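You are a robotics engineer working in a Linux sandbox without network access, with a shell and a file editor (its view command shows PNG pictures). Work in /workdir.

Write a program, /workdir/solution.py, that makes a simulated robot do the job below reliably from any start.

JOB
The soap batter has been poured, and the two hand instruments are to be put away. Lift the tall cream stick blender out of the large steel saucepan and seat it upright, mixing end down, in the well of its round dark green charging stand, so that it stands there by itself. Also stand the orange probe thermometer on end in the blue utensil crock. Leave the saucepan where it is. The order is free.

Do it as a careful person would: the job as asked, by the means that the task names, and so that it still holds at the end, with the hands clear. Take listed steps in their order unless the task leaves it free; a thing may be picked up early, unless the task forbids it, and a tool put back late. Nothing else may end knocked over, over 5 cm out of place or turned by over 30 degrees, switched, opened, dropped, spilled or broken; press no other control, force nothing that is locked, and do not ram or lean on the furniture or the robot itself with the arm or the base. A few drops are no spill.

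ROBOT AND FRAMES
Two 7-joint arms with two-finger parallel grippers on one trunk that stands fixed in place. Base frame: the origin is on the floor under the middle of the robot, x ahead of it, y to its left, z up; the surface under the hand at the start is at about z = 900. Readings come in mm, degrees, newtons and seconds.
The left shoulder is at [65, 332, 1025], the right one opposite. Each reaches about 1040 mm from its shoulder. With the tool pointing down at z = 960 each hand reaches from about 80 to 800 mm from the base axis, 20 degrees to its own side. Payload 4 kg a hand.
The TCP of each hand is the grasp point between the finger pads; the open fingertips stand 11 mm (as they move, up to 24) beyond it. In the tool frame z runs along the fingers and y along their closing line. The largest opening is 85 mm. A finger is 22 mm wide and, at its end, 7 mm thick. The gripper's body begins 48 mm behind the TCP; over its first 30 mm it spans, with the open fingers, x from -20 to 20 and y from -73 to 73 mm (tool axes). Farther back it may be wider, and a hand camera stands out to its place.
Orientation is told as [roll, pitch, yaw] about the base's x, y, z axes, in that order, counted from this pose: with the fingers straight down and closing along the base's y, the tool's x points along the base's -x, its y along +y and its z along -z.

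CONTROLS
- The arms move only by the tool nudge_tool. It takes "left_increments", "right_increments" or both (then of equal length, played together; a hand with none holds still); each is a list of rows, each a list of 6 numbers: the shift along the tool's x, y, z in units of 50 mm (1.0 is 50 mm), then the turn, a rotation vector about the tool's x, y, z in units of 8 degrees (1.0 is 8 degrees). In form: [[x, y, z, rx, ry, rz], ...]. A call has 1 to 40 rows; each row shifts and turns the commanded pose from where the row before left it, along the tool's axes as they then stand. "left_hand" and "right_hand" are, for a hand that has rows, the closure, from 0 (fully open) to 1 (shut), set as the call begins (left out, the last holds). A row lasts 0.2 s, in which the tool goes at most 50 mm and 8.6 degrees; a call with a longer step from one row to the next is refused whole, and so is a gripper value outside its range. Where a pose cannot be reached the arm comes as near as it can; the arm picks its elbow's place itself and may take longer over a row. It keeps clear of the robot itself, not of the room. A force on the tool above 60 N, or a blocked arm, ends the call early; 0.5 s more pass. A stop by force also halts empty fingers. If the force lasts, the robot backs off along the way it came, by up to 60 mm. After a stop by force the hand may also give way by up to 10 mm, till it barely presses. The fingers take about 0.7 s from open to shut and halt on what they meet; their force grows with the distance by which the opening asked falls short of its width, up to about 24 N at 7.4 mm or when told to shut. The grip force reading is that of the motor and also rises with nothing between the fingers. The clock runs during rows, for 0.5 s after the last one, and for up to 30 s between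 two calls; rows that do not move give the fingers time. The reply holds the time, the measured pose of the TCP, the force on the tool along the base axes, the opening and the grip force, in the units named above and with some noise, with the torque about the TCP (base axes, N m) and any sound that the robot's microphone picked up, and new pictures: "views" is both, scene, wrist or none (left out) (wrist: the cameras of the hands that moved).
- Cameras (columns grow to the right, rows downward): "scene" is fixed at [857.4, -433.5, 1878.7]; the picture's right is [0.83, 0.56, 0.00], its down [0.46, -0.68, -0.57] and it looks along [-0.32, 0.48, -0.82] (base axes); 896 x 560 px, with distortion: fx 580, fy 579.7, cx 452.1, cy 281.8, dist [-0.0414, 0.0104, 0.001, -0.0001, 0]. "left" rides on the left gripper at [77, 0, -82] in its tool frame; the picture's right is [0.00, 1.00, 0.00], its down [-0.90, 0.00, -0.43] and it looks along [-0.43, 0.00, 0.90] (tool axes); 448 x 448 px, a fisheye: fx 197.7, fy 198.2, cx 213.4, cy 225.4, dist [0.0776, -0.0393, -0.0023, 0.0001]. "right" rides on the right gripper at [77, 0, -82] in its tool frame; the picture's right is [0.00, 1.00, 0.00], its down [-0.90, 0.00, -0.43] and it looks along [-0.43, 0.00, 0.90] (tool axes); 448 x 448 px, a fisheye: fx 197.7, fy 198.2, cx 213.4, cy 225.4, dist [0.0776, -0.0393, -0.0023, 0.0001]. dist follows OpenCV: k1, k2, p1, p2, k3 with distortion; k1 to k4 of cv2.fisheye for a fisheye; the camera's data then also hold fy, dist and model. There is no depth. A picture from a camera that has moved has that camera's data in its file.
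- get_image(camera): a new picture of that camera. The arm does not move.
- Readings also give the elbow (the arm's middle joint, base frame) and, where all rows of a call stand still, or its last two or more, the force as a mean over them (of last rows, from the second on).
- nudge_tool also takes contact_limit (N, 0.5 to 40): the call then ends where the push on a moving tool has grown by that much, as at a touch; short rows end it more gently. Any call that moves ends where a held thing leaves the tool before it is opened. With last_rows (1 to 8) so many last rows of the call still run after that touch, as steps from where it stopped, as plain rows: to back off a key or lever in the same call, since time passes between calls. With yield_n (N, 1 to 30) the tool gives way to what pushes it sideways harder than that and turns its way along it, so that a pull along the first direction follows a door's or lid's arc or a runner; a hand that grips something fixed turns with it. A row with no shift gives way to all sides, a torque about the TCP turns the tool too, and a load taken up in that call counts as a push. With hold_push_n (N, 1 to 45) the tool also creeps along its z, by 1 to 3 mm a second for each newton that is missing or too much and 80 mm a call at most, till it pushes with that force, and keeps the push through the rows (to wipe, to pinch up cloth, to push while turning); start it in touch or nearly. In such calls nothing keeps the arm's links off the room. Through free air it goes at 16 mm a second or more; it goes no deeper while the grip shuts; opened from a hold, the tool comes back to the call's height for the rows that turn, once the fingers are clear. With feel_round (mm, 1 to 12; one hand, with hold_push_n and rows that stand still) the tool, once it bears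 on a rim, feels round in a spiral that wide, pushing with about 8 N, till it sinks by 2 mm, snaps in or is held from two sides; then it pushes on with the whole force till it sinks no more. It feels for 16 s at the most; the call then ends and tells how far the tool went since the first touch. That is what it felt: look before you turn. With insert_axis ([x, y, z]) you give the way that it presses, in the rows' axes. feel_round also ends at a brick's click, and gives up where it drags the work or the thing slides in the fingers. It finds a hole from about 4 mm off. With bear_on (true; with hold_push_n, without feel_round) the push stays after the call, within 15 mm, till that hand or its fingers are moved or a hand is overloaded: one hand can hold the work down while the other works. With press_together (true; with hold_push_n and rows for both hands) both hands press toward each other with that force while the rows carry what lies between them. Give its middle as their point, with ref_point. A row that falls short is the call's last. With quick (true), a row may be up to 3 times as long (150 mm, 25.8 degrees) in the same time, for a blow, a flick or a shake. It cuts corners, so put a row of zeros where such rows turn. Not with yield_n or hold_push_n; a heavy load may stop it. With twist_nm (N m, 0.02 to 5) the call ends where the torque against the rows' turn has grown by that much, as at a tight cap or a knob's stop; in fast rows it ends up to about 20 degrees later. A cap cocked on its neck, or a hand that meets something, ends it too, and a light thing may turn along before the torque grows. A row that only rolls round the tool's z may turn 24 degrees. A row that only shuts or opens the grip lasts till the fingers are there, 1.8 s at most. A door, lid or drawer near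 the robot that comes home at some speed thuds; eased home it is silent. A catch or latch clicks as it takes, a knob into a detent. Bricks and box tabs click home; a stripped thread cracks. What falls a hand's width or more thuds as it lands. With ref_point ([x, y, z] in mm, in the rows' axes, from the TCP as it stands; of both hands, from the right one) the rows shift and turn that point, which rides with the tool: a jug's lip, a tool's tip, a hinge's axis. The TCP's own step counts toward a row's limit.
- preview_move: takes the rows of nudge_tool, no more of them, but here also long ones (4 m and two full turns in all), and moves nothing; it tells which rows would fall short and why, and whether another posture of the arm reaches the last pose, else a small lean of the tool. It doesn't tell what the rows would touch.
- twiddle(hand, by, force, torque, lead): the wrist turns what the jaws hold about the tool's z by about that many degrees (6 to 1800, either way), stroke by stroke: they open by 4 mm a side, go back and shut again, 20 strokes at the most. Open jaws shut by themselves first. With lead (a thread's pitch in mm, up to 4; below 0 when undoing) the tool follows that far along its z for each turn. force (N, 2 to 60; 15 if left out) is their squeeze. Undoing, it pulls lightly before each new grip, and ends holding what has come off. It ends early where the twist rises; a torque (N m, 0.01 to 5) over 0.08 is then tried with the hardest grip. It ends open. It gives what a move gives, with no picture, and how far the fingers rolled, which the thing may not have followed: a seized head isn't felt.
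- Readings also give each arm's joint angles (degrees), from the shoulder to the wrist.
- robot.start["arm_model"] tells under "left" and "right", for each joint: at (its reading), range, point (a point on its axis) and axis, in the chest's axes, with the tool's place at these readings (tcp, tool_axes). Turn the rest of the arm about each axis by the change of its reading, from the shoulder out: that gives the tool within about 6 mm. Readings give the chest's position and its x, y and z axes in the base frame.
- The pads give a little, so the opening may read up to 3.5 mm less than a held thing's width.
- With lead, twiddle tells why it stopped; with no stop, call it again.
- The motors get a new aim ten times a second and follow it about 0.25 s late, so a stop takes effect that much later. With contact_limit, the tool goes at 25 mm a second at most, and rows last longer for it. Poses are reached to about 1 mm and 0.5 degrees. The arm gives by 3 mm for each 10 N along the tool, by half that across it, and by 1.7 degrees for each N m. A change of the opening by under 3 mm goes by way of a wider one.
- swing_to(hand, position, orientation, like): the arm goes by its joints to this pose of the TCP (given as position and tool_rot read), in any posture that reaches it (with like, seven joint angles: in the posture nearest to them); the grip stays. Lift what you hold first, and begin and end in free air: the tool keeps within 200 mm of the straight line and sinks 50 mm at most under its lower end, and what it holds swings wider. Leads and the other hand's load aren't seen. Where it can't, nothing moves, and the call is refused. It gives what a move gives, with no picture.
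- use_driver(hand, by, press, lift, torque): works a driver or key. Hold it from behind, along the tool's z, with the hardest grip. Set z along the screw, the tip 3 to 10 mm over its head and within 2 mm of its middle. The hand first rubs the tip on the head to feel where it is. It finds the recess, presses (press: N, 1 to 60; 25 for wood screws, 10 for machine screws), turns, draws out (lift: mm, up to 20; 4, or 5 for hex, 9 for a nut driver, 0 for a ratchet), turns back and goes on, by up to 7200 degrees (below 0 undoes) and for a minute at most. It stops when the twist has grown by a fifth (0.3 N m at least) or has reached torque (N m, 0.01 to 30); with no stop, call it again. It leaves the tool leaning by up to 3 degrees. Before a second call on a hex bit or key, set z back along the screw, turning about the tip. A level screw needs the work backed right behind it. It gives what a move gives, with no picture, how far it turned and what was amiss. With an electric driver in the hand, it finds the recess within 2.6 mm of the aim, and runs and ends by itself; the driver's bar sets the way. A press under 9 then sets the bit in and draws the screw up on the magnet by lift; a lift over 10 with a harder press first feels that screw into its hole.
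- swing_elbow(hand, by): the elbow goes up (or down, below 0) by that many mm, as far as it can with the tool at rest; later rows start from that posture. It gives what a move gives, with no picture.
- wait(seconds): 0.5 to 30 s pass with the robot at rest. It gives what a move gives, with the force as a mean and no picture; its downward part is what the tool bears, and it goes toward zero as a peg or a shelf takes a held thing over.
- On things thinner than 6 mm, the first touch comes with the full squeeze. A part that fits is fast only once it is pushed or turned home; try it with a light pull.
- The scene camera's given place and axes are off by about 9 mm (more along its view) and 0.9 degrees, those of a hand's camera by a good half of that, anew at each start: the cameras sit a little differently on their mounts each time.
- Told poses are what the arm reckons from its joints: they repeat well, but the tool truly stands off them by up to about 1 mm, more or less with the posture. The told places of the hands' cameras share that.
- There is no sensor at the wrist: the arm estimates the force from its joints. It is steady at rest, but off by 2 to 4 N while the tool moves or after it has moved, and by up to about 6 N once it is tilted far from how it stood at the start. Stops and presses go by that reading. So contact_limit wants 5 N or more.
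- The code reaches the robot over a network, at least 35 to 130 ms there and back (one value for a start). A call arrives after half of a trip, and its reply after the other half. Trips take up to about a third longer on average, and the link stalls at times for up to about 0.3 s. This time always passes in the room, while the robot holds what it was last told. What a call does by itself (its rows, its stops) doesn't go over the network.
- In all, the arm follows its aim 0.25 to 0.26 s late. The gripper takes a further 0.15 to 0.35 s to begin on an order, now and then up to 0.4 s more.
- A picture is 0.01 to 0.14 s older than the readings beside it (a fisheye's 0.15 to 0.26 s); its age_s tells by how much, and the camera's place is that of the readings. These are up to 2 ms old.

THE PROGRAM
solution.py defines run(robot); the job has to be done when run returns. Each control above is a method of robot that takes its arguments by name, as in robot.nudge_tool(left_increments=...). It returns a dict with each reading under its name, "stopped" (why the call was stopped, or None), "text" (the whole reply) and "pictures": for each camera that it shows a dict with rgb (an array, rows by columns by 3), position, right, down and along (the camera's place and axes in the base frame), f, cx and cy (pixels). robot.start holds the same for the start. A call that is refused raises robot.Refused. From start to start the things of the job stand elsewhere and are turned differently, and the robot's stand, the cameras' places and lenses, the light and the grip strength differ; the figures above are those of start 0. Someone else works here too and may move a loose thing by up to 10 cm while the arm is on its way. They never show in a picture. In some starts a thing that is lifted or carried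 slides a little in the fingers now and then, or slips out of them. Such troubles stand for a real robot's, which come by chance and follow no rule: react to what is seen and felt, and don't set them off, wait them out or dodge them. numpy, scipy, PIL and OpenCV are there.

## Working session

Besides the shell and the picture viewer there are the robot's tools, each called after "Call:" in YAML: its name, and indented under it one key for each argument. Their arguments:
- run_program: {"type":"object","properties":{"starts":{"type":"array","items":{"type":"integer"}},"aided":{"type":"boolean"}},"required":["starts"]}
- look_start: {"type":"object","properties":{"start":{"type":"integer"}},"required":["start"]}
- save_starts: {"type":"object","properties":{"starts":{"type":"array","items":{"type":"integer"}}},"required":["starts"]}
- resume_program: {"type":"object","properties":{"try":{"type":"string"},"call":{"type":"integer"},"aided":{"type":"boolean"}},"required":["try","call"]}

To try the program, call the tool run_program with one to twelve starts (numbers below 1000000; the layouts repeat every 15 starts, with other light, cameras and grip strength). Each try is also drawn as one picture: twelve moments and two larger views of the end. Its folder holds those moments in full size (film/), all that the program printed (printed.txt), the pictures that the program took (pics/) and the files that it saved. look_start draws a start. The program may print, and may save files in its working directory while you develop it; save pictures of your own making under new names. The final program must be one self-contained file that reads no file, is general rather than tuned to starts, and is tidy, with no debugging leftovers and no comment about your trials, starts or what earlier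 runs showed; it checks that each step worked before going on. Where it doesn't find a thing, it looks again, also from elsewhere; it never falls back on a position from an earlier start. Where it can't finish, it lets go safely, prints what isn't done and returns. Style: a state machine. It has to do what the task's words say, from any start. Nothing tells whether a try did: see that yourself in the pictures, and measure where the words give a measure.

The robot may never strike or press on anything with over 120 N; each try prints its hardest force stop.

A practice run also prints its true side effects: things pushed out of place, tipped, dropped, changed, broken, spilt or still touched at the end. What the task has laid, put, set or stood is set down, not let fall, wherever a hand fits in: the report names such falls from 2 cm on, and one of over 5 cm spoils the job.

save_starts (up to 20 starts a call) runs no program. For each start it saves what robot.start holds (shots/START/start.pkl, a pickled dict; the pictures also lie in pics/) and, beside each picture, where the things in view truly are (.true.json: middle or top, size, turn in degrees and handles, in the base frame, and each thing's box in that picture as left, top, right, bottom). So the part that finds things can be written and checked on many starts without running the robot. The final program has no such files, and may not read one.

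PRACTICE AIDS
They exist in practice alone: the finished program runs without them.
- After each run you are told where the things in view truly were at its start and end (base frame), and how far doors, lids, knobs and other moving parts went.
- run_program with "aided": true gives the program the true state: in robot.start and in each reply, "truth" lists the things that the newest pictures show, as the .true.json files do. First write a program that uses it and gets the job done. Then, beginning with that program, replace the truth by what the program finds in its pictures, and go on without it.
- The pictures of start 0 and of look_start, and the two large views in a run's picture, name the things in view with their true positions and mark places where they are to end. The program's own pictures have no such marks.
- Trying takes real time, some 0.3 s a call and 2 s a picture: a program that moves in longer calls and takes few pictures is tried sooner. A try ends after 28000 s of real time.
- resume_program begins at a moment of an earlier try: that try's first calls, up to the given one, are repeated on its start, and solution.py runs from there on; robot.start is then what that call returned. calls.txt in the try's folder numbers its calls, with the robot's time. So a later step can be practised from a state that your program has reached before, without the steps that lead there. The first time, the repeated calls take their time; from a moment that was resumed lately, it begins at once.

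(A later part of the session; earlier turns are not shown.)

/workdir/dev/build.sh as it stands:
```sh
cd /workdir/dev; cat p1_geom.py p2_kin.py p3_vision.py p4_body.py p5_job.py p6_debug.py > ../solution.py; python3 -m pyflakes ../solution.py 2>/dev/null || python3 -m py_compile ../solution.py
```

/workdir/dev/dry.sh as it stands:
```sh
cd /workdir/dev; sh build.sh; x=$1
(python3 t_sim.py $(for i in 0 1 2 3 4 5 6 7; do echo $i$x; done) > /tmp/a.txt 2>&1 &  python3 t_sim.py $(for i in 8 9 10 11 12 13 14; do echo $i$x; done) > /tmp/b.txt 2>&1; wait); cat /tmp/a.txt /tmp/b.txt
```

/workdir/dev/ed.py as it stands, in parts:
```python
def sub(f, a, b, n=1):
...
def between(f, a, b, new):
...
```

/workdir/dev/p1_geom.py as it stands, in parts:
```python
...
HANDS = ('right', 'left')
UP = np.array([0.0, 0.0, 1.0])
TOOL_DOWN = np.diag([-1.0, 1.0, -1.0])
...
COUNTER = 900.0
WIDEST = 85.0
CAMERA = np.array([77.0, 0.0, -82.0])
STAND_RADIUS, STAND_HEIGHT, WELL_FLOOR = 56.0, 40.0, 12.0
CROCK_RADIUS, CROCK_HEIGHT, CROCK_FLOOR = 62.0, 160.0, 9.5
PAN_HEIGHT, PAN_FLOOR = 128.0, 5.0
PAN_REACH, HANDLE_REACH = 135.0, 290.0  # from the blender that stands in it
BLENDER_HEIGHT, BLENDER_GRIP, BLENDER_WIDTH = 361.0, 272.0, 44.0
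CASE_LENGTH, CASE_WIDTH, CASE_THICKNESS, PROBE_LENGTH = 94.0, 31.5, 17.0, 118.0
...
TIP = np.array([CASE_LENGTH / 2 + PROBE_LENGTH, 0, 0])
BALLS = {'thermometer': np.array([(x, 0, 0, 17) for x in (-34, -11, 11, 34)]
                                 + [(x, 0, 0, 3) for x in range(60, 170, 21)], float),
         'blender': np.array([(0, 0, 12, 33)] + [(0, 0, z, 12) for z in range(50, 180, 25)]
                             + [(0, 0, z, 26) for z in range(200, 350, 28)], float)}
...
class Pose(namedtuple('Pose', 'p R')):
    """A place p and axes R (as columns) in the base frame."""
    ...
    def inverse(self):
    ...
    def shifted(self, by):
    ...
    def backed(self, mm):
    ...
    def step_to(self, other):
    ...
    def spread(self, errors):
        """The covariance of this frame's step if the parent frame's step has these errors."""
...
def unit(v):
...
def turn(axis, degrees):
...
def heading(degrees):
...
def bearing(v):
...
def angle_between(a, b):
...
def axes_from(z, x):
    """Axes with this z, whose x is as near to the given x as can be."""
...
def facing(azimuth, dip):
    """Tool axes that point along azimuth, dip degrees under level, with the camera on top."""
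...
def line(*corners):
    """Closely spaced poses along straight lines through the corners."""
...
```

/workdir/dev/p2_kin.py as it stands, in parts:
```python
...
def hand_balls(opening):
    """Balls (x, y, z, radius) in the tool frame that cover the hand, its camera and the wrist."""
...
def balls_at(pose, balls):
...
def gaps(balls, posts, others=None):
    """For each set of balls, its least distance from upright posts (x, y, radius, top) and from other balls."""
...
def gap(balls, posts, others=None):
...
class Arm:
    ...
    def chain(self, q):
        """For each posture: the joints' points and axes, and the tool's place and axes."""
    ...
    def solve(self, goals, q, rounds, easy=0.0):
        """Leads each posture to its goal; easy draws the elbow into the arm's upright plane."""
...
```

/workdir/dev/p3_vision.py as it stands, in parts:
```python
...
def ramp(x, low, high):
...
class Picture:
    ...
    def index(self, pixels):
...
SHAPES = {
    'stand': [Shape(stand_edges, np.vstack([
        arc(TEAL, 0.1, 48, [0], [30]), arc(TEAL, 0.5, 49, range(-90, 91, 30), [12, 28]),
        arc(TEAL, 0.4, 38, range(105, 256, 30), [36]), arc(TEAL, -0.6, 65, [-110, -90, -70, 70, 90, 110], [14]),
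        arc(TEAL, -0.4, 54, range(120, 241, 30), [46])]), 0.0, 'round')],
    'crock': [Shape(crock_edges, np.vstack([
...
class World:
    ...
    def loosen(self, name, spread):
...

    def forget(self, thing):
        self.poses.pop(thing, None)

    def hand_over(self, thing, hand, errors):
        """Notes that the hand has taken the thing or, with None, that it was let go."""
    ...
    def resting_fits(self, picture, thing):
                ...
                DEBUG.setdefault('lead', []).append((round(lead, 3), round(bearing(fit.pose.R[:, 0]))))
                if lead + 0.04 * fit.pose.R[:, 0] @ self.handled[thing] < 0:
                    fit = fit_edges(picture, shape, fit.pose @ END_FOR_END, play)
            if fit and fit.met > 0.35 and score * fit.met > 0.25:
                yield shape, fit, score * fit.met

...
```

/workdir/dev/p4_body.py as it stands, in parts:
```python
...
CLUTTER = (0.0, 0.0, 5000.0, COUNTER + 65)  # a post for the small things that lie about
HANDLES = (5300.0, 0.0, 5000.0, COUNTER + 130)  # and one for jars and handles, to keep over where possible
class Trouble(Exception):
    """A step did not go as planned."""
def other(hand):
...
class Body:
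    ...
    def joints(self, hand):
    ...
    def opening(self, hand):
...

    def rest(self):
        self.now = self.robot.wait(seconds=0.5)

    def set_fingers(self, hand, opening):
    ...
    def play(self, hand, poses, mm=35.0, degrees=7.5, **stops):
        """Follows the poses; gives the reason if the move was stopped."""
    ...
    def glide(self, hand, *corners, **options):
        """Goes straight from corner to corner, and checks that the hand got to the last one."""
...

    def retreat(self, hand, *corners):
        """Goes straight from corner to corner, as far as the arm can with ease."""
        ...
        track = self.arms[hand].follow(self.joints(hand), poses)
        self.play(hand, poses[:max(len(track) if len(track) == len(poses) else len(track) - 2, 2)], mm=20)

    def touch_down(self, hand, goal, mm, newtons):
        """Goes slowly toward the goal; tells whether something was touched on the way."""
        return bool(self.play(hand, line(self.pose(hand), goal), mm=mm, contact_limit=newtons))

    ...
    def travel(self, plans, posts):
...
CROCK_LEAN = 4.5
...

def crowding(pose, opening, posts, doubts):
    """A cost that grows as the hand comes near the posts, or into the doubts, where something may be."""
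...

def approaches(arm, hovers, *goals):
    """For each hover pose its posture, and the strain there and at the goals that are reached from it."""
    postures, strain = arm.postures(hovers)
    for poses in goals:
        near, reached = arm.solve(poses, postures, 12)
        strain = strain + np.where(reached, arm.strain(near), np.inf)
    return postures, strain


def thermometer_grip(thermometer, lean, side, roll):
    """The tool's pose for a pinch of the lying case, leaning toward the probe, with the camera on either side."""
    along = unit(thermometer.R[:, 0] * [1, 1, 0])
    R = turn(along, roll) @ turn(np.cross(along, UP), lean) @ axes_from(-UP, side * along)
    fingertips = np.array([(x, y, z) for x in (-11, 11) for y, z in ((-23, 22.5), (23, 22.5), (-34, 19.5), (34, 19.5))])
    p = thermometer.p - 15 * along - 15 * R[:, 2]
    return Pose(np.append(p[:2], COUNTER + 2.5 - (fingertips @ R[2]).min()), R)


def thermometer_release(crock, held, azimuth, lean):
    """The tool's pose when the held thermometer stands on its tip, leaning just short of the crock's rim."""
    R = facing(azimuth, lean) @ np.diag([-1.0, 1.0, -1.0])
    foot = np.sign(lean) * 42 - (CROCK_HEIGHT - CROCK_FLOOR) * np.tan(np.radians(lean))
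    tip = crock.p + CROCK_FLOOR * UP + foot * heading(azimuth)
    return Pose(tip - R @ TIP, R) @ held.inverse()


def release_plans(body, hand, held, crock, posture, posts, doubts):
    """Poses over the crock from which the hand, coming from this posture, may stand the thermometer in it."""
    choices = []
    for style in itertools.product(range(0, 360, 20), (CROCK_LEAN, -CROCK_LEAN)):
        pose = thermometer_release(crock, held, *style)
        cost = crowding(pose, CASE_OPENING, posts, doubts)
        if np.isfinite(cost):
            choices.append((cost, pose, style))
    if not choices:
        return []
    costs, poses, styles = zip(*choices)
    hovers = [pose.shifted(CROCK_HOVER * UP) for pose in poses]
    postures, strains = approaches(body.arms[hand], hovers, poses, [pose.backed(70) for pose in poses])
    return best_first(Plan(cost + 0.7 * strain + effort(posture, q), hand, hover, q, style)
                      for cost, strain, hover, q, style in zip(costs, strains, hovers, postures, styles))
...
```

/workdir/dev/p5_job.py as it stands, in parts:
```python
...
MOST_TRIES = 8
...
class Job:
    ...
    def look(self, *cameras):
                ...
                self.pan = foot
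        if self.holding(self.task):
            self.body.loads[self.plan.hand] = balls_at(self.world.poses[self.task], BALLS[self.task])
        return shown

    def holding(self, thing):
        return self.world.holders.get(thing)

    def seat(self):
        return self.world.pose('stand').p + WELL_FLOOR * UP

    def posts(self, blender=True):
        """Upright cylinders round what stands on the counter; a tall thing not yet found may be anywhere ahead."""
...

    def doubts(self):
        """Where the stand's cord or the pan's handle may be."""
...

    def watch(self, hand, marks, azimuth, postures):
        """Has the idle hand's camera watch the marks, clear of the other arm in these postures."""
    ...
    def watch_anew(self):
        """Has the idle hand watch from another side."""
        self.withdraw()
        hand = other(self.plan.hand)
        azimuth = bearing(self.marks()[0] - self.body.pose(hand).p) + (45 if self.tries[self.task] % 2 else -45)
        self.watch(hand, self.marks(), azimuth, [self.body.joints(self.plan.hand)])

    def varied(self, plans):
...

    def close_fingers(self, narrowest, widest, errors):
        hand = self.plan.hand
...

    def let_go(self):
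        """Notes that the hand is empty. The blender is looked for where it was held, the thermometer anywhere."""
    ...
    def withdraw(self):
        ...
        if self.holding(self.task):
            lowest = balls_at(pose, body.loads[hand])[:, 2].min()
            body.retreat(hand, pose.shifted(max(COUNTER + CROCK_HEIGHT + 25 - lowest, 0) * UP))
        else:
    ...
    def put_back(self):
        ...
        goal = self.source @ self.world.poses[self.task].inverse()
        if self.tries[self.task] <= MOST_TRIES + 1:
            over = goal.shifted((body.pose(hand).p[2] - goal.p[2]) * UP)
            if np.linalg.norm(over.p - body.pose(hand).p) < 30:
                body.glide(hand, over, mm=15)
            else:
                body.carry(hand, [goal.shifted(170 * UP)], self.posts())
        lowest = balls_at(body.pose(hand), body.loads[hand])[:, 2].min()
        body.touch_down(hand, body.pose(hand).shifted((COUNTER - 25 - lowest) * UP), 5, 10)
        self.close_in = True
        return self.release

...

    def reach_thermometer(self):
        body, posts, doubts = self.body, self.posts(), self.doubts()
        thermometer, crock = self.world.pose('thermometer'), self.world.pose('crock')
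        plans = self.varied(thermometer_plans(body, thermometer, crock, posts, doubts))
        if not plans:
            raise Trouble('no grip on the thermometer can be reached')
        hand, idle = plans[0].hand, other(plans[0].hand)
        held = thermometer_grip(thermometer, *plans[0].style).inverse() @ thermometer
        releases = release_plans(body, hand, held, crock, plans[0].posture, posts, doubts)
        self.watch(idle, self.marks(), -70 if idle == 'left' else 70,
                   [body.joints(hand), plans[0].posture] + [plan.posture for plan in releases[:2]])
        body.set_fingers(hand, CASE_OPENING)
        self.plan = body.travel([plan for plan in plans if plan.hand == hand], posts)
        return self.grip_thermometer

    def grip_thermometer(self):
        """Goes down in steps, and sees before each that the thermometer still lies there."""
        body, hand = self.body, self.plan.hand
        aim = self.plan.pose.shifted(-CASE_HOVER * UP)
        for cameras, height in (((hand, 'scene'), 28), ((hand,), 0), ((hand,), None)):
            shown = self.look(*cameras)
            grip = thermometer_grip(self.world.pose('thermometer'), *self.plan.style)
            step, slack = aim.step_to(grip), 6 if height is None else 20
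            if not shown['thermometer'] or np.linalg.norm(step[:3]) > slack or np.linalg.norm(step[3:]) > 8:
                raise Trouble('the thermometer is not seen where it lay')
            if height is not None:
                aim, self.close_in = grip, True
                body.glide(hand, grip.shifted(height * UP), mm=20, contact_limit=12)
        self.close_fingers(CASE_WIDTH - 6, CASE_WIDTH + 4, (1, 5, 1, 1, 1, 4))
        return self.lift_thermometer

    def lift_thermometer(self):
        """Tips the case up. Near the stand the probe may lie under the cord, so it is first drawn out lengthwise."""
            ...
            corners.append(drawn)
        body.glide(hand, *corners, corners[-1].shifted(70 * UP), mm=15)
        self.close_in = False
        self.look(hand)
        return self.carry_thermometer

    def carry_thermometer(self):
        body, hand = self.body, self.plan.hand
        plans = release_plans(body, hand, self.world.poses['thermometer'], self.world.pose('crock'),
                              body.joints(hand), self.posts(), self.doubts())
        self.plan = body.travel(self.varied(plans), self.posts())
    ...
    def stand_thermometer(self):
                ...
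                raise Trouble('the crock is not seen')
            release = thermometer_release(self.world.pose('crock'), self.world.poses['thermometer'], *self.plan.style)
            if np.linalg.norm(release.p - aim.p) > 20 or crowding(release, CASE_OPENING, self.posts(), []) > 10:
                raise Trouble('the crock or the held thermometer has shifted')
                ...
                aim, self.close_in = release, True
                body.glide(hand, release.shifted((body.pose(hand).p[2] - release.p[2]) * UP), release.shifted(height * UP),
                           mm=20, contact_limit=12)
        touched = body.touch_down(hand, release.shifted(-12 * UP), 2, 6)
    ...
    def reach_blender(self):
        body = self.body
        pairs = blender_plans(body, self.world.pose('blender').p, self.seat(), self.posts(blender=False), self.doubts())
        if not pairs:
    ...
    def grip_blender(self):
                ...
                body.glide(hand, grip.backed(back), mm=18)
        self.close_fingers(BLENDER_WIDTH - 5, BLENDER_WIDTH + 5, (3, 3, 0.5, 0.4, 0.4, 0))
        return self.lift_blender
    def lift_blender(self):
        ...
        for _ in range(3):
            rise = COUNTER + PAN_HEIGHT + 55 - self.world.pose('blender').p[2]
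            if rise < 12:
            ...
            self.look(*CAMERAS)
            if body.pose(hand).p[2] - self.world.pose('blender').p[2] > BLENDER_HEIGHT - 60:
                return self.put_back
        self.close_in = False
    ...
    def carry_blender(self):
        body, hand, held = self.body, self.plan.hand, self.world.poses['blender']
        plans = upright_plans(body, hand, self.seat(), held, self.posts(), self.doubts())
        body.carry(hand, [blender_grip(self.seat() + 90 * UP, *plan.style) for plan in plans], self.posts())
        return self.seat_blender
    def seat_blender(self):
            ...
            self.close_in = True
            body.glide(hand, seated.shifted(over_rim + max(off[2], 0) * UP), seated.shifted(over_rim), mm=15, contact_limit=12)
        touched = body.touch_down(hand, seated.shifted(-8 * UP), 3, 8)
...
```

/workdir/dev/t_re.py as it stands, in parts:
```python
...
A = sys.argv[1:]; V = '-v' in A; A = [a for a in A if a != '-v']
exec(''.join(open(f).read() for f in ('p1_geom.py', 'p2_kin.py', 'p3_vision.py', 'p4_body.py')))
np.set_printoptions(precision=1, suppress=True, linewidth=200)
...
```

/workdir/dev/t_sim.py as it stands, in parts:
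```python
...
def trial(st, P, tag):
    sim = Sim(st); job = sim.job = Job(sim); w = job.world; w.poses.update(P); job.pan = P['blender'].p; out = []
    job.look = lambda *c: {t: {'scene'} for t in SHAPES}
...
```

```bash
cd /workdir/dev; cp p4_body.py p4_prev.py; cp p5_job.py p5_prev.py; cat > /tmp/q.py <<'EOF'
from ed import *
f='p3_vision.py'
sub(f, "if lead + 0.04 * fit.pose.R[:, 0] @ self.handled[thing] < 0:", "if lead + 0.12 * fit.pose.R[:, 0] @ self.handled[thing] < 0:")
sub(f, """            if fit and fit.met > 0.35 and score * fit.met > 0.25:
                yield shape, fit, score * fit.met""", """            if fit and fit.met > 0.35 and score * fit.met > 0.25:
                yield shape, fit, score * fit.met * (0.85 if shape.kind == 'blank' else 1)""")
f='p4_body.py'
sub(f, '''    def retreat(self, hand, *corners):''', '''    def retreat(self, hand, *corners, mm=20.0):''')
sub(f, '''len(track) - 2, 2)], mm=20)''', '''len(track) - 2, 2)], mm=mm)''')
sub(f, '''        return bool(self.play(hand, line(self.pose(hand), goal), mm=mm, contact_limit=newtons))''',
'''        stopped = self.play(hand, line(self.pose(hand), goal), mm=mm, contact_limit=newtons)
        return bool(stopped) or self.pose(hand).p[2] > goal.p[2] + 4''')
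sub(f, '''    def rest(self):''', '''    def shortfall(self, hand, height):
        """How far the hand has yet to rise for its load to hang well clear of that height over the counter."""
        balls = balls_at(self.pose(hand), self.loads[hand])
        return COUNTER + height + 35 - (balls[:, 2] - balls[:, 3]).min()

    def rest(self):''')
s=open(f).read()
s=s[:s.index('def crowding(')]+'''def approaches(arm, hovers, *goals):
    """For each hover pose its posture, and the strain there and at the goals that are reached from it."""
    postures, strain = arm.postures(hovers)
    for poses in goals:
        near, reached = arm.solve(poses, postures, 12)
        strain = strain + np.where(reached, arm.strain(near), np.inf)
    return postures, strain


def thermometer_grip(thermometer, thickness, lean, side, roll):
    """The tool's pose for a pinch of the lying case, leaning toward the probe, with the camera on either side.

    A case that lies on its edge is taken nearer to its middle, so that no finger comes on its key.
    """
    along = unit(thermometer.R[:, 0] * [1, 1, 0])
    R = turn(along, roll) @ turn(np.cross(along, UP), lean) @ axes_from(-UP, side * along)
    fingertips = [(x, y, z) for x in (-11, 11) for y, z in ((-23, 22.5), (23, 22.5), (-34, 19.5), (34, 19.5))]
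    p = thermometer.p - (4 if thickness > CASE_THICKNESS else 15) * along - (23.5 - thickness / 2) * R[:, 2]
    return Pose(np.append(p[:2], COUNTER + 2.5 - (fingertips @ R[2]).min()), R)


def thermometer_release(crock, held, thickness, azimuth, lean):
    """The tool's pose when the held thermometer stands on its tip, leaning just short of the crock's rim."""
    R = facing(azimuth, lean) @ TOOL_DOWN
    foot = np.sign(lean) * (CROCK_MOUTH - thickness / 2) - (CROCK_HEIGHT - CROCK_FLOOR) * np.tan(np.radians(lean))
    tip = crock.p + CROCK_FLOOR * UP + foot * heading(azimuth)
    return Pose(tip - R @ TIP, R) @ held.inverse()


def blender_hold(dip):
    """The blender's pose in the frame of a tool that grips its body, dipping by so many degrees."""
    R = facing(0, dip)
    return Pose(BLENDER_GRIP * UP - 4 * R[:, 2], R).inverse()


def blender_grip(foot, held, azimuth):
    """The tool's pose, pointing along azimuth, when the held blender stands upright at foot."""
    return Pose(foot, turn(UP, azimuth)) @ Pose(held.p, axes_from(held.R[:, 2], UP)).inverse()


class Planner:
    """Chooses poses for the hands. Posts are what stands about; doubts are where something may be."""

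    def __init__(self, body, posts, doubts):
        self.body, self.posts, self.doubts = body, posts, doubts

    def crowding(self, pose, opening):
        """A cost that grows as the hand comes near the posts or into the doubts."""
        balls = balls_at(pose, hand_balls(opening))
        clear = gap(balls, self.posts)
        if clear < 2:
            return np.inf
        return (max(22 - clear, 0) / 10) ** 2 + 1.5 * ramp(gap(balls, self.doubts), 0, -30)

    def over_crock(self, hand, held, thickness, crock, posture):
        """Poses over the crock from which the hand, coming from this posture, may stand the thermometer in it."""
        choices = []
        for style in itertools.product(range(0, 360, 20), (CROCK_LEAN, -CROCK_LEAN)):
            pose = thermometer_release(crock, held, thickness, *style)
            cost = self.crowding(pose, CASE_OPENING)
            if np.isfinite(cost):
                choices.append((cost, pose, style))
        if not choices:
            return []
        costs, poses, styles = zip(*choices)
        hovers = [pose.shifted(CROCK_HOVER * UP) for pose in poses]
        postures, strains = approaches(self.body.arms[hand], hovers, poses, [pose.backed(70) for pose in poses])
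        return best_first(Plan(cost + 0.7 * strain + effort(posture, q), hand, hover, q, style)
                          for cost, strain, hover, q, style in zip(costs, strains, hovers, postures, styles))

    def over_thermometer(self, thermometer, thickness, crock):
        """Poses over the lying thermometer for grips with which the crock can be reached too."""
        plans = []
        for hand, side, lean in itertools.product(HANDS, (-1, 1), range(-20, 41, 10)):
            styles = [(lean, side, roll) for roll in (0, -10, 10)]
            grips = [thermometer_grip(thermometer, thickness, *style) for style in styles]
            if gap(balls_at(grips[0], hand_balls(CASE_OPENING)[:7]), [CLUTTER]) < -35:
                continue
            hovers = [grip.shifted(CASE_HOVER * UP) for grip in grips]
            postures, strains = approaches(self.body.arms[hand], hovers, grips)
            if np.isinf(strains).all():
                continue
            held = grips[0].inverse() @ thermometer
            releases = self.over_crock(hand, held, thickness, crock, postures[strains.argmin()])
            grazing = max(angle_between(CAMERA - held.p, held.R[:, 2]) - 45, 0) / 20
            for style, grip, hover, posture, strain in zip(styles, grips, hovers, postures, strains):
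                cost = strain + self.crowding(grip, CASE_OPENING) + (releases[0].cost if releases else np.inf)
                cost += abs(style[2]) / 8 + ((lean - 20) / 25) ** 2 + grazing ** 2
                cost += effort(self.body.joints(hand), posture) / 2 + 1.5 * (hand == 'left')
                plans.append(Plan(cost, hand, hover, posture, style))
        return best_first(plans)

    def before_upright(self, hand, foot, held):
        """Poses a little way back from grips on a blender that stands at foot."""
        arm = self.body.arms[hand]
        azimuths = [bearing(foot - arm.shoulder) + off for off in range(-45, 46, 15)]
        grips = [blender_grip(foot, held, azimuth) for azimuth in azimuths]
        hovers = [grip.backed(BLENDER_HOVER).shifted(60 * UP) for grip in grips]
        postures, strains = approaches(arm, hovers, grips, [grip.shifted(215 * UP) for grip in grips])
        crowdings = [max(self.crowding(pose, WIDEST) for pose in (grip, grip.backed(110), hover))
                     for grip, hover in zip(grips, hovers)]
        return best_first(Plan(cost, hand, hover, posture, (held, azimuth))
                          for cost, hover, posture, azimuth in zip(strains + crowdings, hovers, postures, azimuths))

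    def before_blender(self, blender, seat):
        """Poses before the blender for grips with which it can be seated too, each with the plan at the seat."""
        pairs = []
        for hand, dip in itertools.product(HANDS, (4, 14)):
            seats = self.before_upright(hand, seat, blender_hold(dip))
            if seats:
                extra = seats[0].cost + dip / 30 + (hand == 'right')
                pairs += [(plan._replace(cost=plan.cost + extra), seats[0])
                          for plan in self.before_upright(hand, blender, blender_hold(dip))]
        return sorted(pairs, key=lambda pair: pair[0].cost)

    def views(self, hand, marks, sight, busy):
        """Poses from which the hand's camera sees all the marks, and the first of them along about sight.

        They are picked from many postures at random; busy are the balls where the other arm will be.
        """
        arm, now = self.body.arms[hand], self.body.joints(hand)
        q = self.body.random.uniform((-130, -45, 0, 30, -100, -100, -150), (130, 60, 0, 130, 100, 100, 150), (80000, 7))
        places, axes = arm.chain(q)[2:]
        eyes = places + axes @ CAMERA
        rays = marks[0] - eyes
        cost = arm.strain(q) + effort(now, q) + np.linalg.norm(rays, axis=1) / 130
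        cost += (angle_between(rays, sight) / 30) ** 2 + ((angle_between(rays, -UP) - 55) / 15) ** 2
        for mark in marks:
            cost += (np.maximum(angle_between(mark - eyes, axes @ OVER_THE_FINGERS) - 22, 0) / 8) ** 2
        keep = np.argsort(cost)[:500]
        q, eyes, cost = q[keep], eyes[keep], cost[keep]
        balls = arm.balls(q, hand_balls(WIDEST))
        clear = gaps(balls, [], busy)
        cost += (np.maximum(170 - clear, 0) / 30) ** 2
        cost[(clear < 50) | (gaps(balls, self.posts + [HANDLES]) < 50)] = np.inf
        beams = np.insert(np.linspace(marks[0], eyes, 20, axis=1), 3, 40.0, axis=-1)
        screens = [post for post in self.posts if np.hypot(*(marks[0][:2] - post[:2])) > post[2]]
        cost += np.maximum(-gaps(beams, screens, busy), 0) / 12
        return best_first(Plan(*plan, None) for plan in zip(cost, itertools.repeat(hand), arm.poses(q), q))
'''
open(f,'w').write(s)
sub('p1_geom.py', "CROCK_RADIUS, CROCK_HEIGHT, CROCK_FLOOR = 62.0, 160.0, 9.5", "CROCK_RADIUS, CROCK_MOUTH, CROCK_HEIGHT, CROCK_FLOOR = 62.0, 50.5, 160.0, 9.5")

f='p5_job.py'
sub(f, '''        if self.holding(self.task):
            self.body.loads[self.plan.hand] = balls_at(self.world.poses[self.task], BALLS[self.task])
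        return shown
''', '''        if self.holding(self.task):
            self.note_load(bool(shown[self.task]))
        return shown

    def note_load(self, seen):
        """Gives the held thing room, and the heavy blender room to slide down: more if it is not seen."""
        balls = BALLS[self.task]
        if self.task == 'blender':
            balls = np.vstack([balls, balls[0] - (0, 0, 25 if seen else 85, 0)])
        self.body.loads[self.plan.hand] = balls_at(self.world.poses[self.task], balls)
''')
sub(f, '''    def posts(self, blender=True):''', '''    def thickness(self):
        """How high the thermometer's case is, the way it lies or last lay."""
        return 2 * self.world.shapes['thermometer'].height

    def posts(self, blender=True):''')
between(f, "    def doubts(self):", "    def watch(self", '''    def planner(self, blender=True):
        handle = [(*self.pan[:2], HANDLE_REACH, COUNTER + PAN_HEIGHT)] if self.pan is not None else []
        return Planner(self.body, self.posts(blender), self.cord() + handle)

''')
EOF
python3 - < /tmp/q.py; cat ed.py; grep -n "def planner" -A8 p5_job.py
```

```text
def sub(f, a, b, n=1):
    s = open(f).read(); assert s.count(a) >= 1, (f, a); open(f, 'w').write(s.replace(a, b) if n == 0 else s.replace(a, b, n))
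def between(f, a, b, new):
    s = open(f).read(); i = s.index(a); j = s.index(b, i) if b else len(s); open(f, 'w').write(s[:i] + new + s[j:])
92:    def planner(self, blender=True):
93-        handle = [(*self.pan[:2], HANDLE_REACH, COUNTER + PAN_HEIGHT)] if self.pan is not None else []
94-        return Planner(self.body, self.posts(blender), self.cord() + handle)
95-
96-    def watch(self, hand, marks, azimuth, postures):
97-        """Has the idle hand's camera watch the marks, clear of the other arm in these postures."""
98-        busy, sight = self.body.balls(other(hand), postures), facing(azimuth, 35)[:, 2]
99-        self.body.travel(view_plans(self.body, hand, marks, sight, self.posts(), busy), self.posts())
100-        self.body.set_fingers(hand, WIDEST)
```

```bash
cd /workdir/dev; cat > /tmp/q.py <<'EOF'
from ed import *
f='p5_job.py'
sub(f, "self.body.travel(view_plans(self.body, hand, marks, sight, self.posts(), busy), self.posts())", "self.body.travel(self.planner().views(hand, marks, sight, busy), self.posts())")
between(f, "    def close_fingers(", "    def let_go(", '''    def close_fingers(self, width, errors):
        hand = self.plan.hand
        self.source = self.world.pose(self.task)
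        self.body.set_fingers(hand, 0)
        self.body.rest()
        if abs(self.body.opening(hand) - width) > 5:
            self.world.forget(self.task)
            raise Trouble('the fingers closed to %.0f mm' % self.body.opening(hand))
        self.world.hand_over(self.task, hand, errors)
        self.note_load(True)
        self.lifted.add(self.task)

    def has_lost_hold(self):
        return self.holding(self.task) and self.body.opening(self.plan.hand) < 8

''')
sub(f, '''            lowest = balls_at(pose, body.loads[hand])[:, 2].min()
            body.retreat(hand, pose.shifted(max(COUNTER + CROCK_HEIGHT + 25 - lowest, 0) * UP))''',
'''            rim = CROCK_HEIGHT if self.task == 'thermometer' else PAN_HEIGHT
            body.retreat(hand, pose.shifted(max(body.shortfall(hand, rim), 0) * UP))''')
sub(f, '''        self.withdraw()
        if not self.holding(self.task):
            return self.take_stock
''', '''        self.withdraw()
        self.world.doubt()
        if not self.holding(self.task):
            return self.take_stock
''')
between(f, "        if self.tries[self.task] <= MOST_TRIES + 1:", "        self.close_in = True\n        return self.release", '''        if self.tries[self.task] <= MOST_TRIES + 1:
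            over = goal.shifted((body.pose(hand).p[2] - goal.p[2]) * UP)
            if np.linalg.norm(over.p - body.pose(hand).p) < 30:
                body.glide(hand, over, mm=15)
            else:
                body.carry(hand, [over.shifted(body.shortfall(hand, PAN_HEIGHT) * UP)], self.posts())
        lowest = balls_at(self.world.pose(self.task), BALLS[self.task])[:, 2].min()
        body.touch_down(hand, body.pose(hand).shifted((COUNTER - 25 - lowest) * UP), 5, 10)
''')
between(f, "    def reach_thermometer(self):", "    def lift_thermometer(self):", '''    def reach_thermometer(self):
        body, planner, thickness = self.body, self.planner(), self.thickness()
        thermometer, crock = self.world.pose('thermometer'), self.world.pose('crock')
        plans = self.varied(planner.over_thermometer(thermometer, thickness, crock))
        if not plans:
            raise Trouble('no grip on the thermometer can be reached')
        hand, idle = plans[0].hand, other(plans[0].hand)
        held = thermometer_grip(thermometer, thickness, *plans[0].style).inverse() @ thermometer
        releases = planner.over_crock(hand, held, thickness, crock, plans[0].posture)
        self.watch(idle, self.marks(), -70 if idle == 'left' else 70,
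                   [body.joints(hand), plans[0].posture] + [plan.posture for plan in releases[:2]])
        body.set_fingers(hand, CASE_OPENING)
        self.plan = body.travel([plan for plan in plans if plan.hand == hand], self.posts())
        return self.grip_thermometer

    def grip_thermometer(self):
        """Goes down in steps, and sees before each that the thermometer still lies there."""
        body, hand = self.body, self.plan.hand
        aim = self.plan.pose.shifted(-CASE_HOVER * UP)
        for height in (28, 0, None):
            shown = self.look(hand, 'scene')
            grip = thermometer_grip(self.world.pose('thermometer'), self.thickness(), *self.plan.style)
            step, slack = aim.step_to(grip), 6 if height is None else 20
            if not shown['thermometer'] or np.linalg.norm(step[:3]) > slack or np.linalg.norm(step[3:]) > 8:
                raise Trouble('the thermometer is not seen where it lay')
            if height is not None:
                aim, self.close_in = grip, True
                body.glide(hand, grip.shifted(height * UP), mm=20, contact_limit=12)
        self.close_fingers(CASE_WIDTH + CASE_THICKNESS - self.thickness(), (1, 5, 1, 1, 1, 4))
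        return self.lift_thermometer

''')
sub(f, '''        body.glide(hand, *corners, corners[-1].shifted(70 * UP), mm=15)
        self.close_in = False
        self.look(hand)
        return self.carry_thermometer
''', '''        body.retreat(hand, *corners, corners[-1].shifted(70 * UP), mm=15)
        self.look(hand)
        if body.shortfall(hand, 0) > 0:
            raise Trouble('the thermometer has not come up from the counter')
        self.close_in = False
        return self.carry_thermometer
''')
sub(f, '''        plans = release_plans(body, hand, self.world.poses['thermometer'], self.world.pose('crock'),
                              body.joints(hand), self.posts(), self.doubts())''', '''        held, crock = self.world.poses['thermometer'], self.world.pose('crock')
        plans = self.planner().over_crock(hand, held, self.thickness(), crock, body.joints(hand))''')
sub(f, '''            release = thermometer_release(self.world.pose('crock'), self.world.poses['thermometer'], *self.plan.style)
            if np.linalg.norm(release.p - aim.p) > 20 or crowding(release, CASE_OPENING, self.posts(), []) > 10:''',
'''            held, crock = self.world.poses['thermometer'], self.world.pose('crock')
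            release = thermometer_release(crock, held, self.thickness(), *self.plan.style)
            if np.linalg.norm(release.p - aim.p) > 20 or np.isinf(self.planner().crowding(release, CASE_OPENING)):''')
sub(f, '''                body.glide(hand, release.shifted((body.pose(hand).p[2] - release.p[2]) * UP), release.shifted(height * UP),
                           mm=20, contact_limit=12)''', '''                over = release.shifted((body.pose(hand).p[2] - release.p[2]) * UP)
                body.glide(hand, over, release.shifted(height * UP), mm=20, contact_limit=12)''')
sub(f, "pairs = blender_plans(body, self.world.pose('blender').p, self.seat(), self.posts(blender=False), self.doubts())", "pairs = self.planner(blender=False).before_blender(self.world.pose('blender').p, self.seat())")
sub(f, "self.close_fingers(BLENDER_WIDTH - 5, BLENDER_WIDTH + 5, (3, 3, 0.5, 0.4, 0.4, 0))", "self.close_fingers(BLENDER_WIDTH, (3, 3, 0.5, 0.4, 0.4, 0))")
sub(f, "rise = COUNTER + PAN_HEIGHT + 55 - self.world.pose('blender').p[2]", "rise = body.shortfall(hand, PAN_HEIGHT)")
sub(f, '''            if body.pose(hand).p[2] - self.world.pose('blender').p[2] > BLENDER_HEIGHT - 60:
''', '''            slide = body.pose(hand).p[2] - self.world.pose('blender').p[2] - BLENDER_GRIP
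            if slide > 30 and self.tries['blender'] < 5:
''')
sub(f, '''        plans = upright_plans(body, hand, self.seat(), held, self.posts(), self.doubts())
        body.carry(hand, [blender_grip(self.seat() + 90 * UP, *plan.style) for plan in plans], self.posts())''',
'''        plans = self.planner().before_upright(hand, self.seat(), held)
        foot = np.append(self.seat()[:2], self.world.pose('blender').p[2] + body.shortfall(hand, STAND_HEIGHT))
        body.carry(hand, [blender_grip(foot, *plan.style) for plan in plans], self.posts())''')
sub(f, '''            body.glide(hand, seated.shifted(over_rim + max(off[2], 0) * UP), seated.shifted(over_rim), mm=15, contact_limit=12)''',
'''            ready = seated.shifted(over_rim)
            body.glide(hand, ready.shifted(max(off[2], 0) * UP), ready, mm=15, contact_limit=12)''')
sub('p3_vision.py', '''    def forget(self, thing):''', '''    def doubt(self):
        """Allows for it that the things on the counter have been nudged."""
        for thing in SHAPES:
            if not self.holders.get(thing):
                self.loosen(thing, ORIGIN.spread([4, 4, 0, 0, 0, 3 * (thing == 'thermometer')]))

    def forget(self, thing):''')
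sub('t_sim.py', "w.poses.update(P);", "w.poses.update(P); w.shapes.update({n: SHAPES[n][0] for n in SHAPES});")
EOF
python3 - < /tmp/q.py; sh dry.sh
```

```text
0 OK [1, 1] t=95 cpu=4 r(10, -1, 0) 4.3 W[ 508  326 1179]-71 r(100, -4.5) 2.1 l 0.8 W[ 653 -269 1119]74 11
1 OK [1, 1] t=88 cpu=4 r(0, 1, 0) 5.2 W[ 587  257 1214]-66 r(80, -4.5) 2.9 l 0.7 W[ 541 -352 1142]38 10
2 OK [1, 1] t=91 cpu=6 r(0, -1, 0) 2.7 W[ 550  286 1227]-66 r(0, -4.5) 1.9 l 0.7 W[ 404 -250 1244]39 10
3 OK [1, 1] t=82 cpu=5 r(30, 1, 0) 3.3 W[ 568  335 1201]-60 r(0, 4.5) 1.3 l 0.6 W[ 402 -208 1252]6 10
4 OK [1, 1] t=99 cpu=4 r(0, -1, 0) 3.9 W[ 595  372 1172]-67 r(40, -4.5) 1.3 l 0.3 W[ 627 -316 1204]63 13
5 OK [1, 1] t=89 cpu=4 r(30, 1, 0) 2.2 W[ 441  578 1147]-45 r(20, 4.5) 1.5 l 0.5 W[ 453 -261 1148]54 12
6 OK [1, 1] t=97 cpu=5 r(30, 1, 0) 3.5 W[ 562  386 1150]-62 r(0, 4.5) 1.3 l 0.7 W[ 401 -291 1141]60 13
7 OK [1, 1] t=92 cpu=3 r(30, 1, 0) 3.4 W[ 441  300 1161]-69 r(100, 4.5) 1.0 l 0.2 W[ 453 -333 1229]30 12
8 OK [1, 1] t=91 cpu=5 r(10, 1, 0) 4.3 W[ 397  223 1128]-78 r(80, -4.5) 1.9 l 0.9 W[ 489 -292 1188]42 12
9 OK [1, 1] t=90 cpu=5 r(10, -1, 0) 4.1 W[ 347  558 1163]-29 r(60, -4.5) 2.1 l 0.9 W[ 492 -275 1145]51 11
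10 OK [1, 1] t=84 cpu=6 r(20, -1, 0) 2.6 W[ 448  311 1122]-57 r(40, 4.5) 0.8 l 0.8 W[ 405 -212 1246]26 10
11 OK [1, 1] t=103 cpu=6 r(0, -1, 0) 2.6 W[ 579  235 1137]-70 r(40, -4.5) 1.3 l 0.4 W[ 522 -345 1161]46 13
12 OK [1, 1] t=88 cpu=5 l(40, 1, 0) 4.2 W[ 254 -183 1506]37 l(0, -4.5) 1.5 l 2.1 W[ 429 -444 1221]22 11
13 OK [1, 1] t=99 cpu=4 r(30, 1, 0) 2.1 W[ 373  244 1123]-70 r(340, 4.5) 1.3 l 0.5 W[ 494 -358 1179]43 14
14 OK [1, 1] t=82 cpu=5 r(0, -1, 0) 2.2 W[ 506  459 1118]-71 r(40, -4.5) 1.3 l 1.3 W[ 453 -261 1148]54 9
```

Call:
run_program:
  starts: [2,7,8,9,10,11,13,14]
  aided: true

```text
start 2: the program ran to its end; ended at 208 s after 131 calls; force stops 0; side effects: none; picture: runs/013_start2/film.png
truly, at the start (base frame, mm): cordless stick blender middle [728.0, 321.0, 1085.0], turned 21.0 degrees; blender's charging stand middle [675.0, -157.0, 920.0], turned -90.0 degrees; probe thermometer middle [471.0, -434.0, 909.0], turned 108.0 degrees; utensil crock middle [694.0, -7.0, 980.0], turned -172.0 degrees; saucepan of soap batter middle [658.0, 305.0, 963.0], turned 21.0 degrees; thermometer's on/off key middle [444.0, -349.0, 917.0], slid to -0.0 (shut 0.0, open 2.0)
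truly, at the end (base frame, mm): cordless stick blender middle [674.0, -157.0, 1092.0], turned -12.0 degrees; blender's charging stand middle [675.0, -157.0, 920.0], turned -90.0 degrees; probe thermometer middle [713.0, 26.0, 1016.0], turned 60.0 degrees; utensil crock middle [694.0, -7.0, 980.0], turned -172.0 degrees; saucepan of soap batter middle [658.0, 305.0, 963.0], turned 21.0 degrees; blender's run key middle [674.0, -157.0, 1272.0], slid to -0.0 (shut 0.0, open 2.0); blender's charging stand cord middle [736.0, -258.0, 938.0]
truly, parts that move: thermometer's on/off key slides from 0 (shut) to 2 (open) mm: -0 at the start, -0 to -0 on the way, -0 at the end; blender's run key slides from 0 (shut) to 2 (open) mm: -0 at the start, -0 to -0 on the way, -0 at the end
grip_thermometer: the thermometer is not seen where it lay
lift_blender: the blender has left the fingers

start 7: the program ran to its end; ended at 140 s after 90 calls; force stops 0; side effects: none; picture: runs/013_start7/film.png
truly, at the start (base frame, mm): cordless stick blender middle [825.0, 215.0, 1085.0], turned -90.0 degrees; blender's charging stand middle [675.0, -157.0, 920.0], turned -90.0 degrees; probe thermometer middle [544.0, -264.0, 909.0], turned 93.0 degrees; utensil crock middle [506.0, 101.0, 980.0], turned 166.0 degrees; saucepan of soap batter middle [835.0, 286.0, 963.0], turned -90.0 degrees; thermometer's on/off key middle [539.0, -175.0, 917.0], slid to -0.0 (shut 0.0, open 2.0)
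truly, at the end (base frame, mm): cordless stick blender middle [675.0, -158.0, 1092.0], turned -120.0 degrees; blender's charging stand middle [675.0, -157.0, 920.0], turned -90.0 degrees; probe thermometer middle [500.0, 138.0, 1016.0], turned 103.0 degrees; utensil crock middle [506.0, 101.0, 980.0], turned 166.0 degrees; saucepan of soap batter middle [835.0, 286.0, 963.0], turned -90.0 degrees; blender's run key middle [675.0, -158.0, 1272.0], slid to -0.0 (shut 0.0, open 2.0); thermometer's on/off key middle [499.0, 140.0, 1105.0], slid to -0.0 (shut 0.0, open 2.0); blender's charging stand cord middle [736.0, -258.0, 938.0]; blender's charging stand plug middle [829.0, -310.0, 921.0], turned -90.0 degrees
truly, parts that move: thermometer's on/off key slides from 0 (shut) to 2 (open) mm: -0 at the start, -0 to -0 on the way, -0 at the end; blender's run key slides from 0 (shut) to 2 (open) mm: -0 at the start, -0 to -0 on the way, -0 at the end

start 8: the program ran to its end; ended at 181 s after 115 calls; force stops 0; side effects: none; picture: runs/013_start8/film.png
truly, at the start (base frame, mm): cordless stick blender middle [848.0, 286.0, 1085.0], turned 17.0 degrees; blender's charging stand middle [725.0, -157.0, 920.0], turned -90.0 degrees; probe thermometer middle [463.0, -299.0, 909.0], turned 81.0 degrees; utensil crock middle [552.0, -79.0, 980.0], turned 19.0 degrees; saucepan of soap batter middle [777.0, 275.0, 963.0], turned 17.0 degrees; thermometer's on/off key middle [477.0, -211.0, 917.0], slid to -0.0 (shut 0.0, open 2.0)
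truly, at the end (base frame, mm): cordless stick blender middle [725.0, -155.0, 1092.0], turned -13.0 degrees; blender's charging stand middle [725.0, -157.0, 920.0], turned -90.0 degrees; probe thermometer middle [546.0, -116.0, 1016.0], turned -103.0 degrees; utensil crock middle [552.0, -79.0, 980.0], turned 19.0 degrees; saucepan of soap batter middle [777.0, 275.0, 963.0], turned 17.0 degrees; blender's run key middle [725.0, -155.0, 1272.0], slid to -0.0 (shut 0.0, open 2.0); thermometer's on/off key middle [542.0, -134.0, 1103.0], slid to -0.0 (shut 0.0, open 2.0); blender's charging stand cord middle [786.0, -258.0, 938.0]; blender's charging stand plug middle [879.0, -310.0, 921.0], turned -90.0 degrees; whisk middle [1000.0, -465.0, 927.0], turned 0.0 degrees
truly, parts that move: thermometer's on/off key slides from 0 (shut) to 2 (open) mm: -0 at the start, -0 to -0 on the way, -0 at the end; blender's run key slides from 0 (shut) to 2 (open) mm: -0 at the start, -0 to -0 on the way, -0 at the end
lift_thermometer: the thermometer has left the fingers

start 9: the program ran to its end; ended at 219 s after 142 calls; force stops 0; side effects: none; picture: runs/013_start9/film.png
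truly, at the start (base frame, mm): cordless stick blender middle [798.0, 253.0, 1085.0], turned -90.0 degrees; blender's charging stand middle [725.0, -107.0, 920.0], turned -90.0 degrees; probe thermometer middle [679.0, -360.0, 909.0], turned 160.0 degrees; utensil crock middle [515.0, 279.0, 980.0], turned -1.0 degrees; saucepan of soap batter middle [809.0, 324.0, 963.0], turned -90.0 degrees
truly, at the end (base frame, mm): cordless stick blender middle [725.0, -106.0, 1092.0], turned -109.0 degrees; blender's charging stand middle [725.0, -107.0, 920.0], turned -90.0 degrees; probe thermometer middle [496.0, 246.0, 1016.0], turned -118.0 degrees; utensil crock middle [515.0, 279.0, 980.0], turned -1.0 degrees; saucepan of soap batter middle [809.0, 324.0, 963.0], turned -90.0 degrees; blender's run key middle [725.0, -106.0, 1272.0], slid to -0.0 (shut 0.0, open 2.0); blender's charging stand cord middle [786.0, -208.0, 938.0]; blender's charging stand plug middle [879.0, -260.0, 921.0], turned -90.0 degrees
truly, parts that move: blender's run key slides from 0 (shut) to 2 (open) mm: -0 at the start, -0 to -0 on the way, -0 at the end; thermometer's on/off key slides from 0 (shut) to 2 (open) mm: -0 at the start, -0 to -0 on the way, -0 at the end
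lift_thermometer: the thermometer has left the fingers
carry_blender: the left hand did not get to its goal (stopped in row 14 (left hand): the held thing left the tool; the commanded pose is now the measured one)

start 10: the program ran to its end; ended at 162 s after 118 calls; force stops 0; side effects: none; picture: runs/013_start10/film.png
truly, at the start (base frame, mm): cordless stick blender middle [762.0, 359.0, 1085.0], turned -30.0 degrees; blender's charging stand middle [675.0, -57.0, 920.0], turned -90.0 degrees; probe thermometer middle [476.0, -72.0, 909.0], turned 136.0 degrees; utensil crock middle [574.0, 109.0, 980.0], turned 20.0 degrees; saucepan of soap batter middle [706.0, 403.0, 963.0], turned -30.0 degrees; thermometer's on/off key middle [412.0, -10.0, 917.0], slid to -0.0 (shut 0.0, open 2.0)
truly, at the end (base frame, mm): cordless stick blender middle [677.0, -59.0, 1092.0], turned -61.0 degrees; blender's charging stand middle [675.0, -57.0, 920.0], turned -90.0 degrees; probe thermometer middle [603.0, 134.0, 1016.0], turned 46.0 degrees; utensil crock middle [574.0, 109.0, 980.0], turned 20.0 degrees; saucepan of soap batter middle [706.0, 403.0, 963.0], turned -30.0 degrees; blender's run key middle [677.0, -59.0, 1272.0], slid to -0.0 (shut 0.0, open 2.0); thermometer's on/off key middle [602.0, 134.0, 1105.0], slid to -0.0 (shut 0.0, open 2.0); blender's charging stand cord middle [736.0, -158.0, 938.0]; blender's charging stand plug middle [829.0, -210.0, 921.0], turned -90.0 degrees; whisk middle [950.0, -365.0, 927.0], turned 0.0 degrees
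truly, parts that move: thermometer's on/off key slides from 0 (shut) to 2 (open) mm: -0 at the start, -0 to -0 on the way, -0 at the end; blender's run key slides from 0 (shut) to 2 (open) mm: -0 at the start, -0 to -0 on the way, -0 at the end
grip_thermometer: the thermometer is not seen where it lay

start 11: the program ran to its end; ended at 230 s after 160 calls; force stops 0; side effects: none; picture: runs/013_start11/film.png
truly, at the start (base frame, mm): cordless stick blender middle [753.0, 386.0, 1085.0], turned 3.0 degrees; blender's charging stand middle [675.0, -107.0, 920.0], turned -90.0 degrees; probe thermometer middle [493.0, -219.0, 909.0], turned -129.0 degrees; utensil crock middle [753.0, 41.0, 980.0], turned -92.0 degrees; saucepan of soap batter middle [682.0, 393.0, 963.0], turned 3.0 degrees
truly, at the end (base frame, mm): cordless stick blender middle [675.0, -107.0, 1092.0], turned -43.0 degrees; blender's charging stand middle [675.0, -107.0, 920.0], turned -90.0 degrees; probe thermometer middle [718.0, 27.0, 1016.0], turned -160.0 degrees; utensil crock middle [753.0, 41.0, 980.0], turned -92.0 degrees; saucepan of soap batter middle [682.0, 393.0, 963.0], turned 3.0 degrees; blender's run key middle [675.0, -107.0, 1272.0], slid to -0.0 (shut 0.0, open 2.0); blender's charging stand cord middle [736.0, -208.0, 938.0]
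truly, parts that move: blender's run key slides from 0 (shut) to 2 (open) mm: -0 at the start, -0 to -0 on the way, -0 at the end; thermometer's on/off key slides from 0 (shut) to 2 (open) mm: -0 at the start, -0 to -0 on the way, -0 at the end; kitchen scale tare button slides from 0 (shut) to 2 (open) mm: -0 at the start, -0 to -0 on the way, -0 at the end
reach_thermometer: no grip on the thermometer can be reached
reach_thermometer: no grip on the thermometer can be reached

start 13: the program ran to its end; ended at 180 s after 117 calls; force stops 0; side effects: none; picture: runs/013_start13/film.png
truly, at the start (base frame, mm): cordless stick blender middle [832.0, 241.0, 1085.0], turned -38.0 degrees; blender's charging stand middle [725.0, -157.0, 920.0], turned -90.0 degrees; probe thermometer middle [684.0, -347.0, 909.0], turned -116.0 degrees; utensil crock middle [474.0, -4.0, 980.0], turned -85.0 degrees; saucepan of soap batter middle [783.0, 293.0, 963.0], turned -38.0 degrees
truly, at the end (base frame, mm): cordless stick blender middle [724.0, -156.0, 1092.0], turned -63.0 degrees; blender's charging stand middle [725.0, -157.0, 920.0], turned -90.0 degrees; probe thermometer middle [509.0, -17.0, 1015.0], turned -19.0 degrees; utensil crock middle [474.0, -4.0, 980.0], turned -85.0 degrees; saucepan of soap batter middle [783.0, 293.0, 963.0], turned -38.0 degrees; blender's run key middle [724.0, -157.0, 1272.0], slid to -0.0 (shut 0.0, open 2.0); blender's charging stand cord middle [786.0, -258.0, 938.0]
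truly, parts that move: thermometer's on/off key slides from 0 (shut) to 2 (open) mm: -0 at the start, -0 to -0 on the way, -0 at the end; blender's run key slides from 0 (shut) to 2 (open) mm: -0 at the start, -0 to -0 on the way, -0 at the end

start 14: the program ran to its end; ended at 135 s after 87 calls; force stops 0; side effects: none; picture: runs/013_start14/film.png
truly, at the start (base frame, mm): cordless stick blender middle [825.0, 265.0, 1085.0], turned -90.0 degrees; blender's charging stand middle [675.0, -107.0, 920.0], turned -90.0 degrees; probe thermometer middle [477.0, -344.0, 909.0], turned 149.0 degrees; utensil crock middle [605.0, 248.0, 980.0], turned 112.0 degrees; saucepan of soap batter middle [835.0, 335.0, 963.0], turned -90.0 degrees; thermometer's on/off key middle [401.0, -299.0, 917.0], slid to -0.0 (shut 0.0, open 2.0)
truly, at the end (base frame, mm): cordless stick blender middle [676.0, -107.0, 1092.0], turned -121.0 degrees; blender's charging stand middle [675.0, -107.0, 920.0], turned -90.0 degrees; probe thermometer middle [576.0, 222.0, 1016.0], turned -139.0 degrees; utensil crock middle [605.0, 248.0, 980.0], turned 112.0 degrees; saucepan of soap batter middle [835.0, 335.0, 963.0], turned -90.0 degrees; blender's run key middle [676.0, -107.0, 1272.0], slid to -0.0 (shut 0.0, open 2.0); blender's charging stand cord middle [736.0, -208.0, 938.0]
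truly, parts that move: thermometer's on/off key slides from 0 (shut) to 2 (open) mm: -0 at the start, -0 to -0 on the way, -0 at the end; blender's run key slides from 0 (shut) to 2 (open) mm: -0 at the start, -0 to -0 on the way, -0 at the end; kitchen scale tare button slides from 0 (shut) to 2 (open) mm: -0 at the start, -0 to -0 on the way, -0 at the end
```

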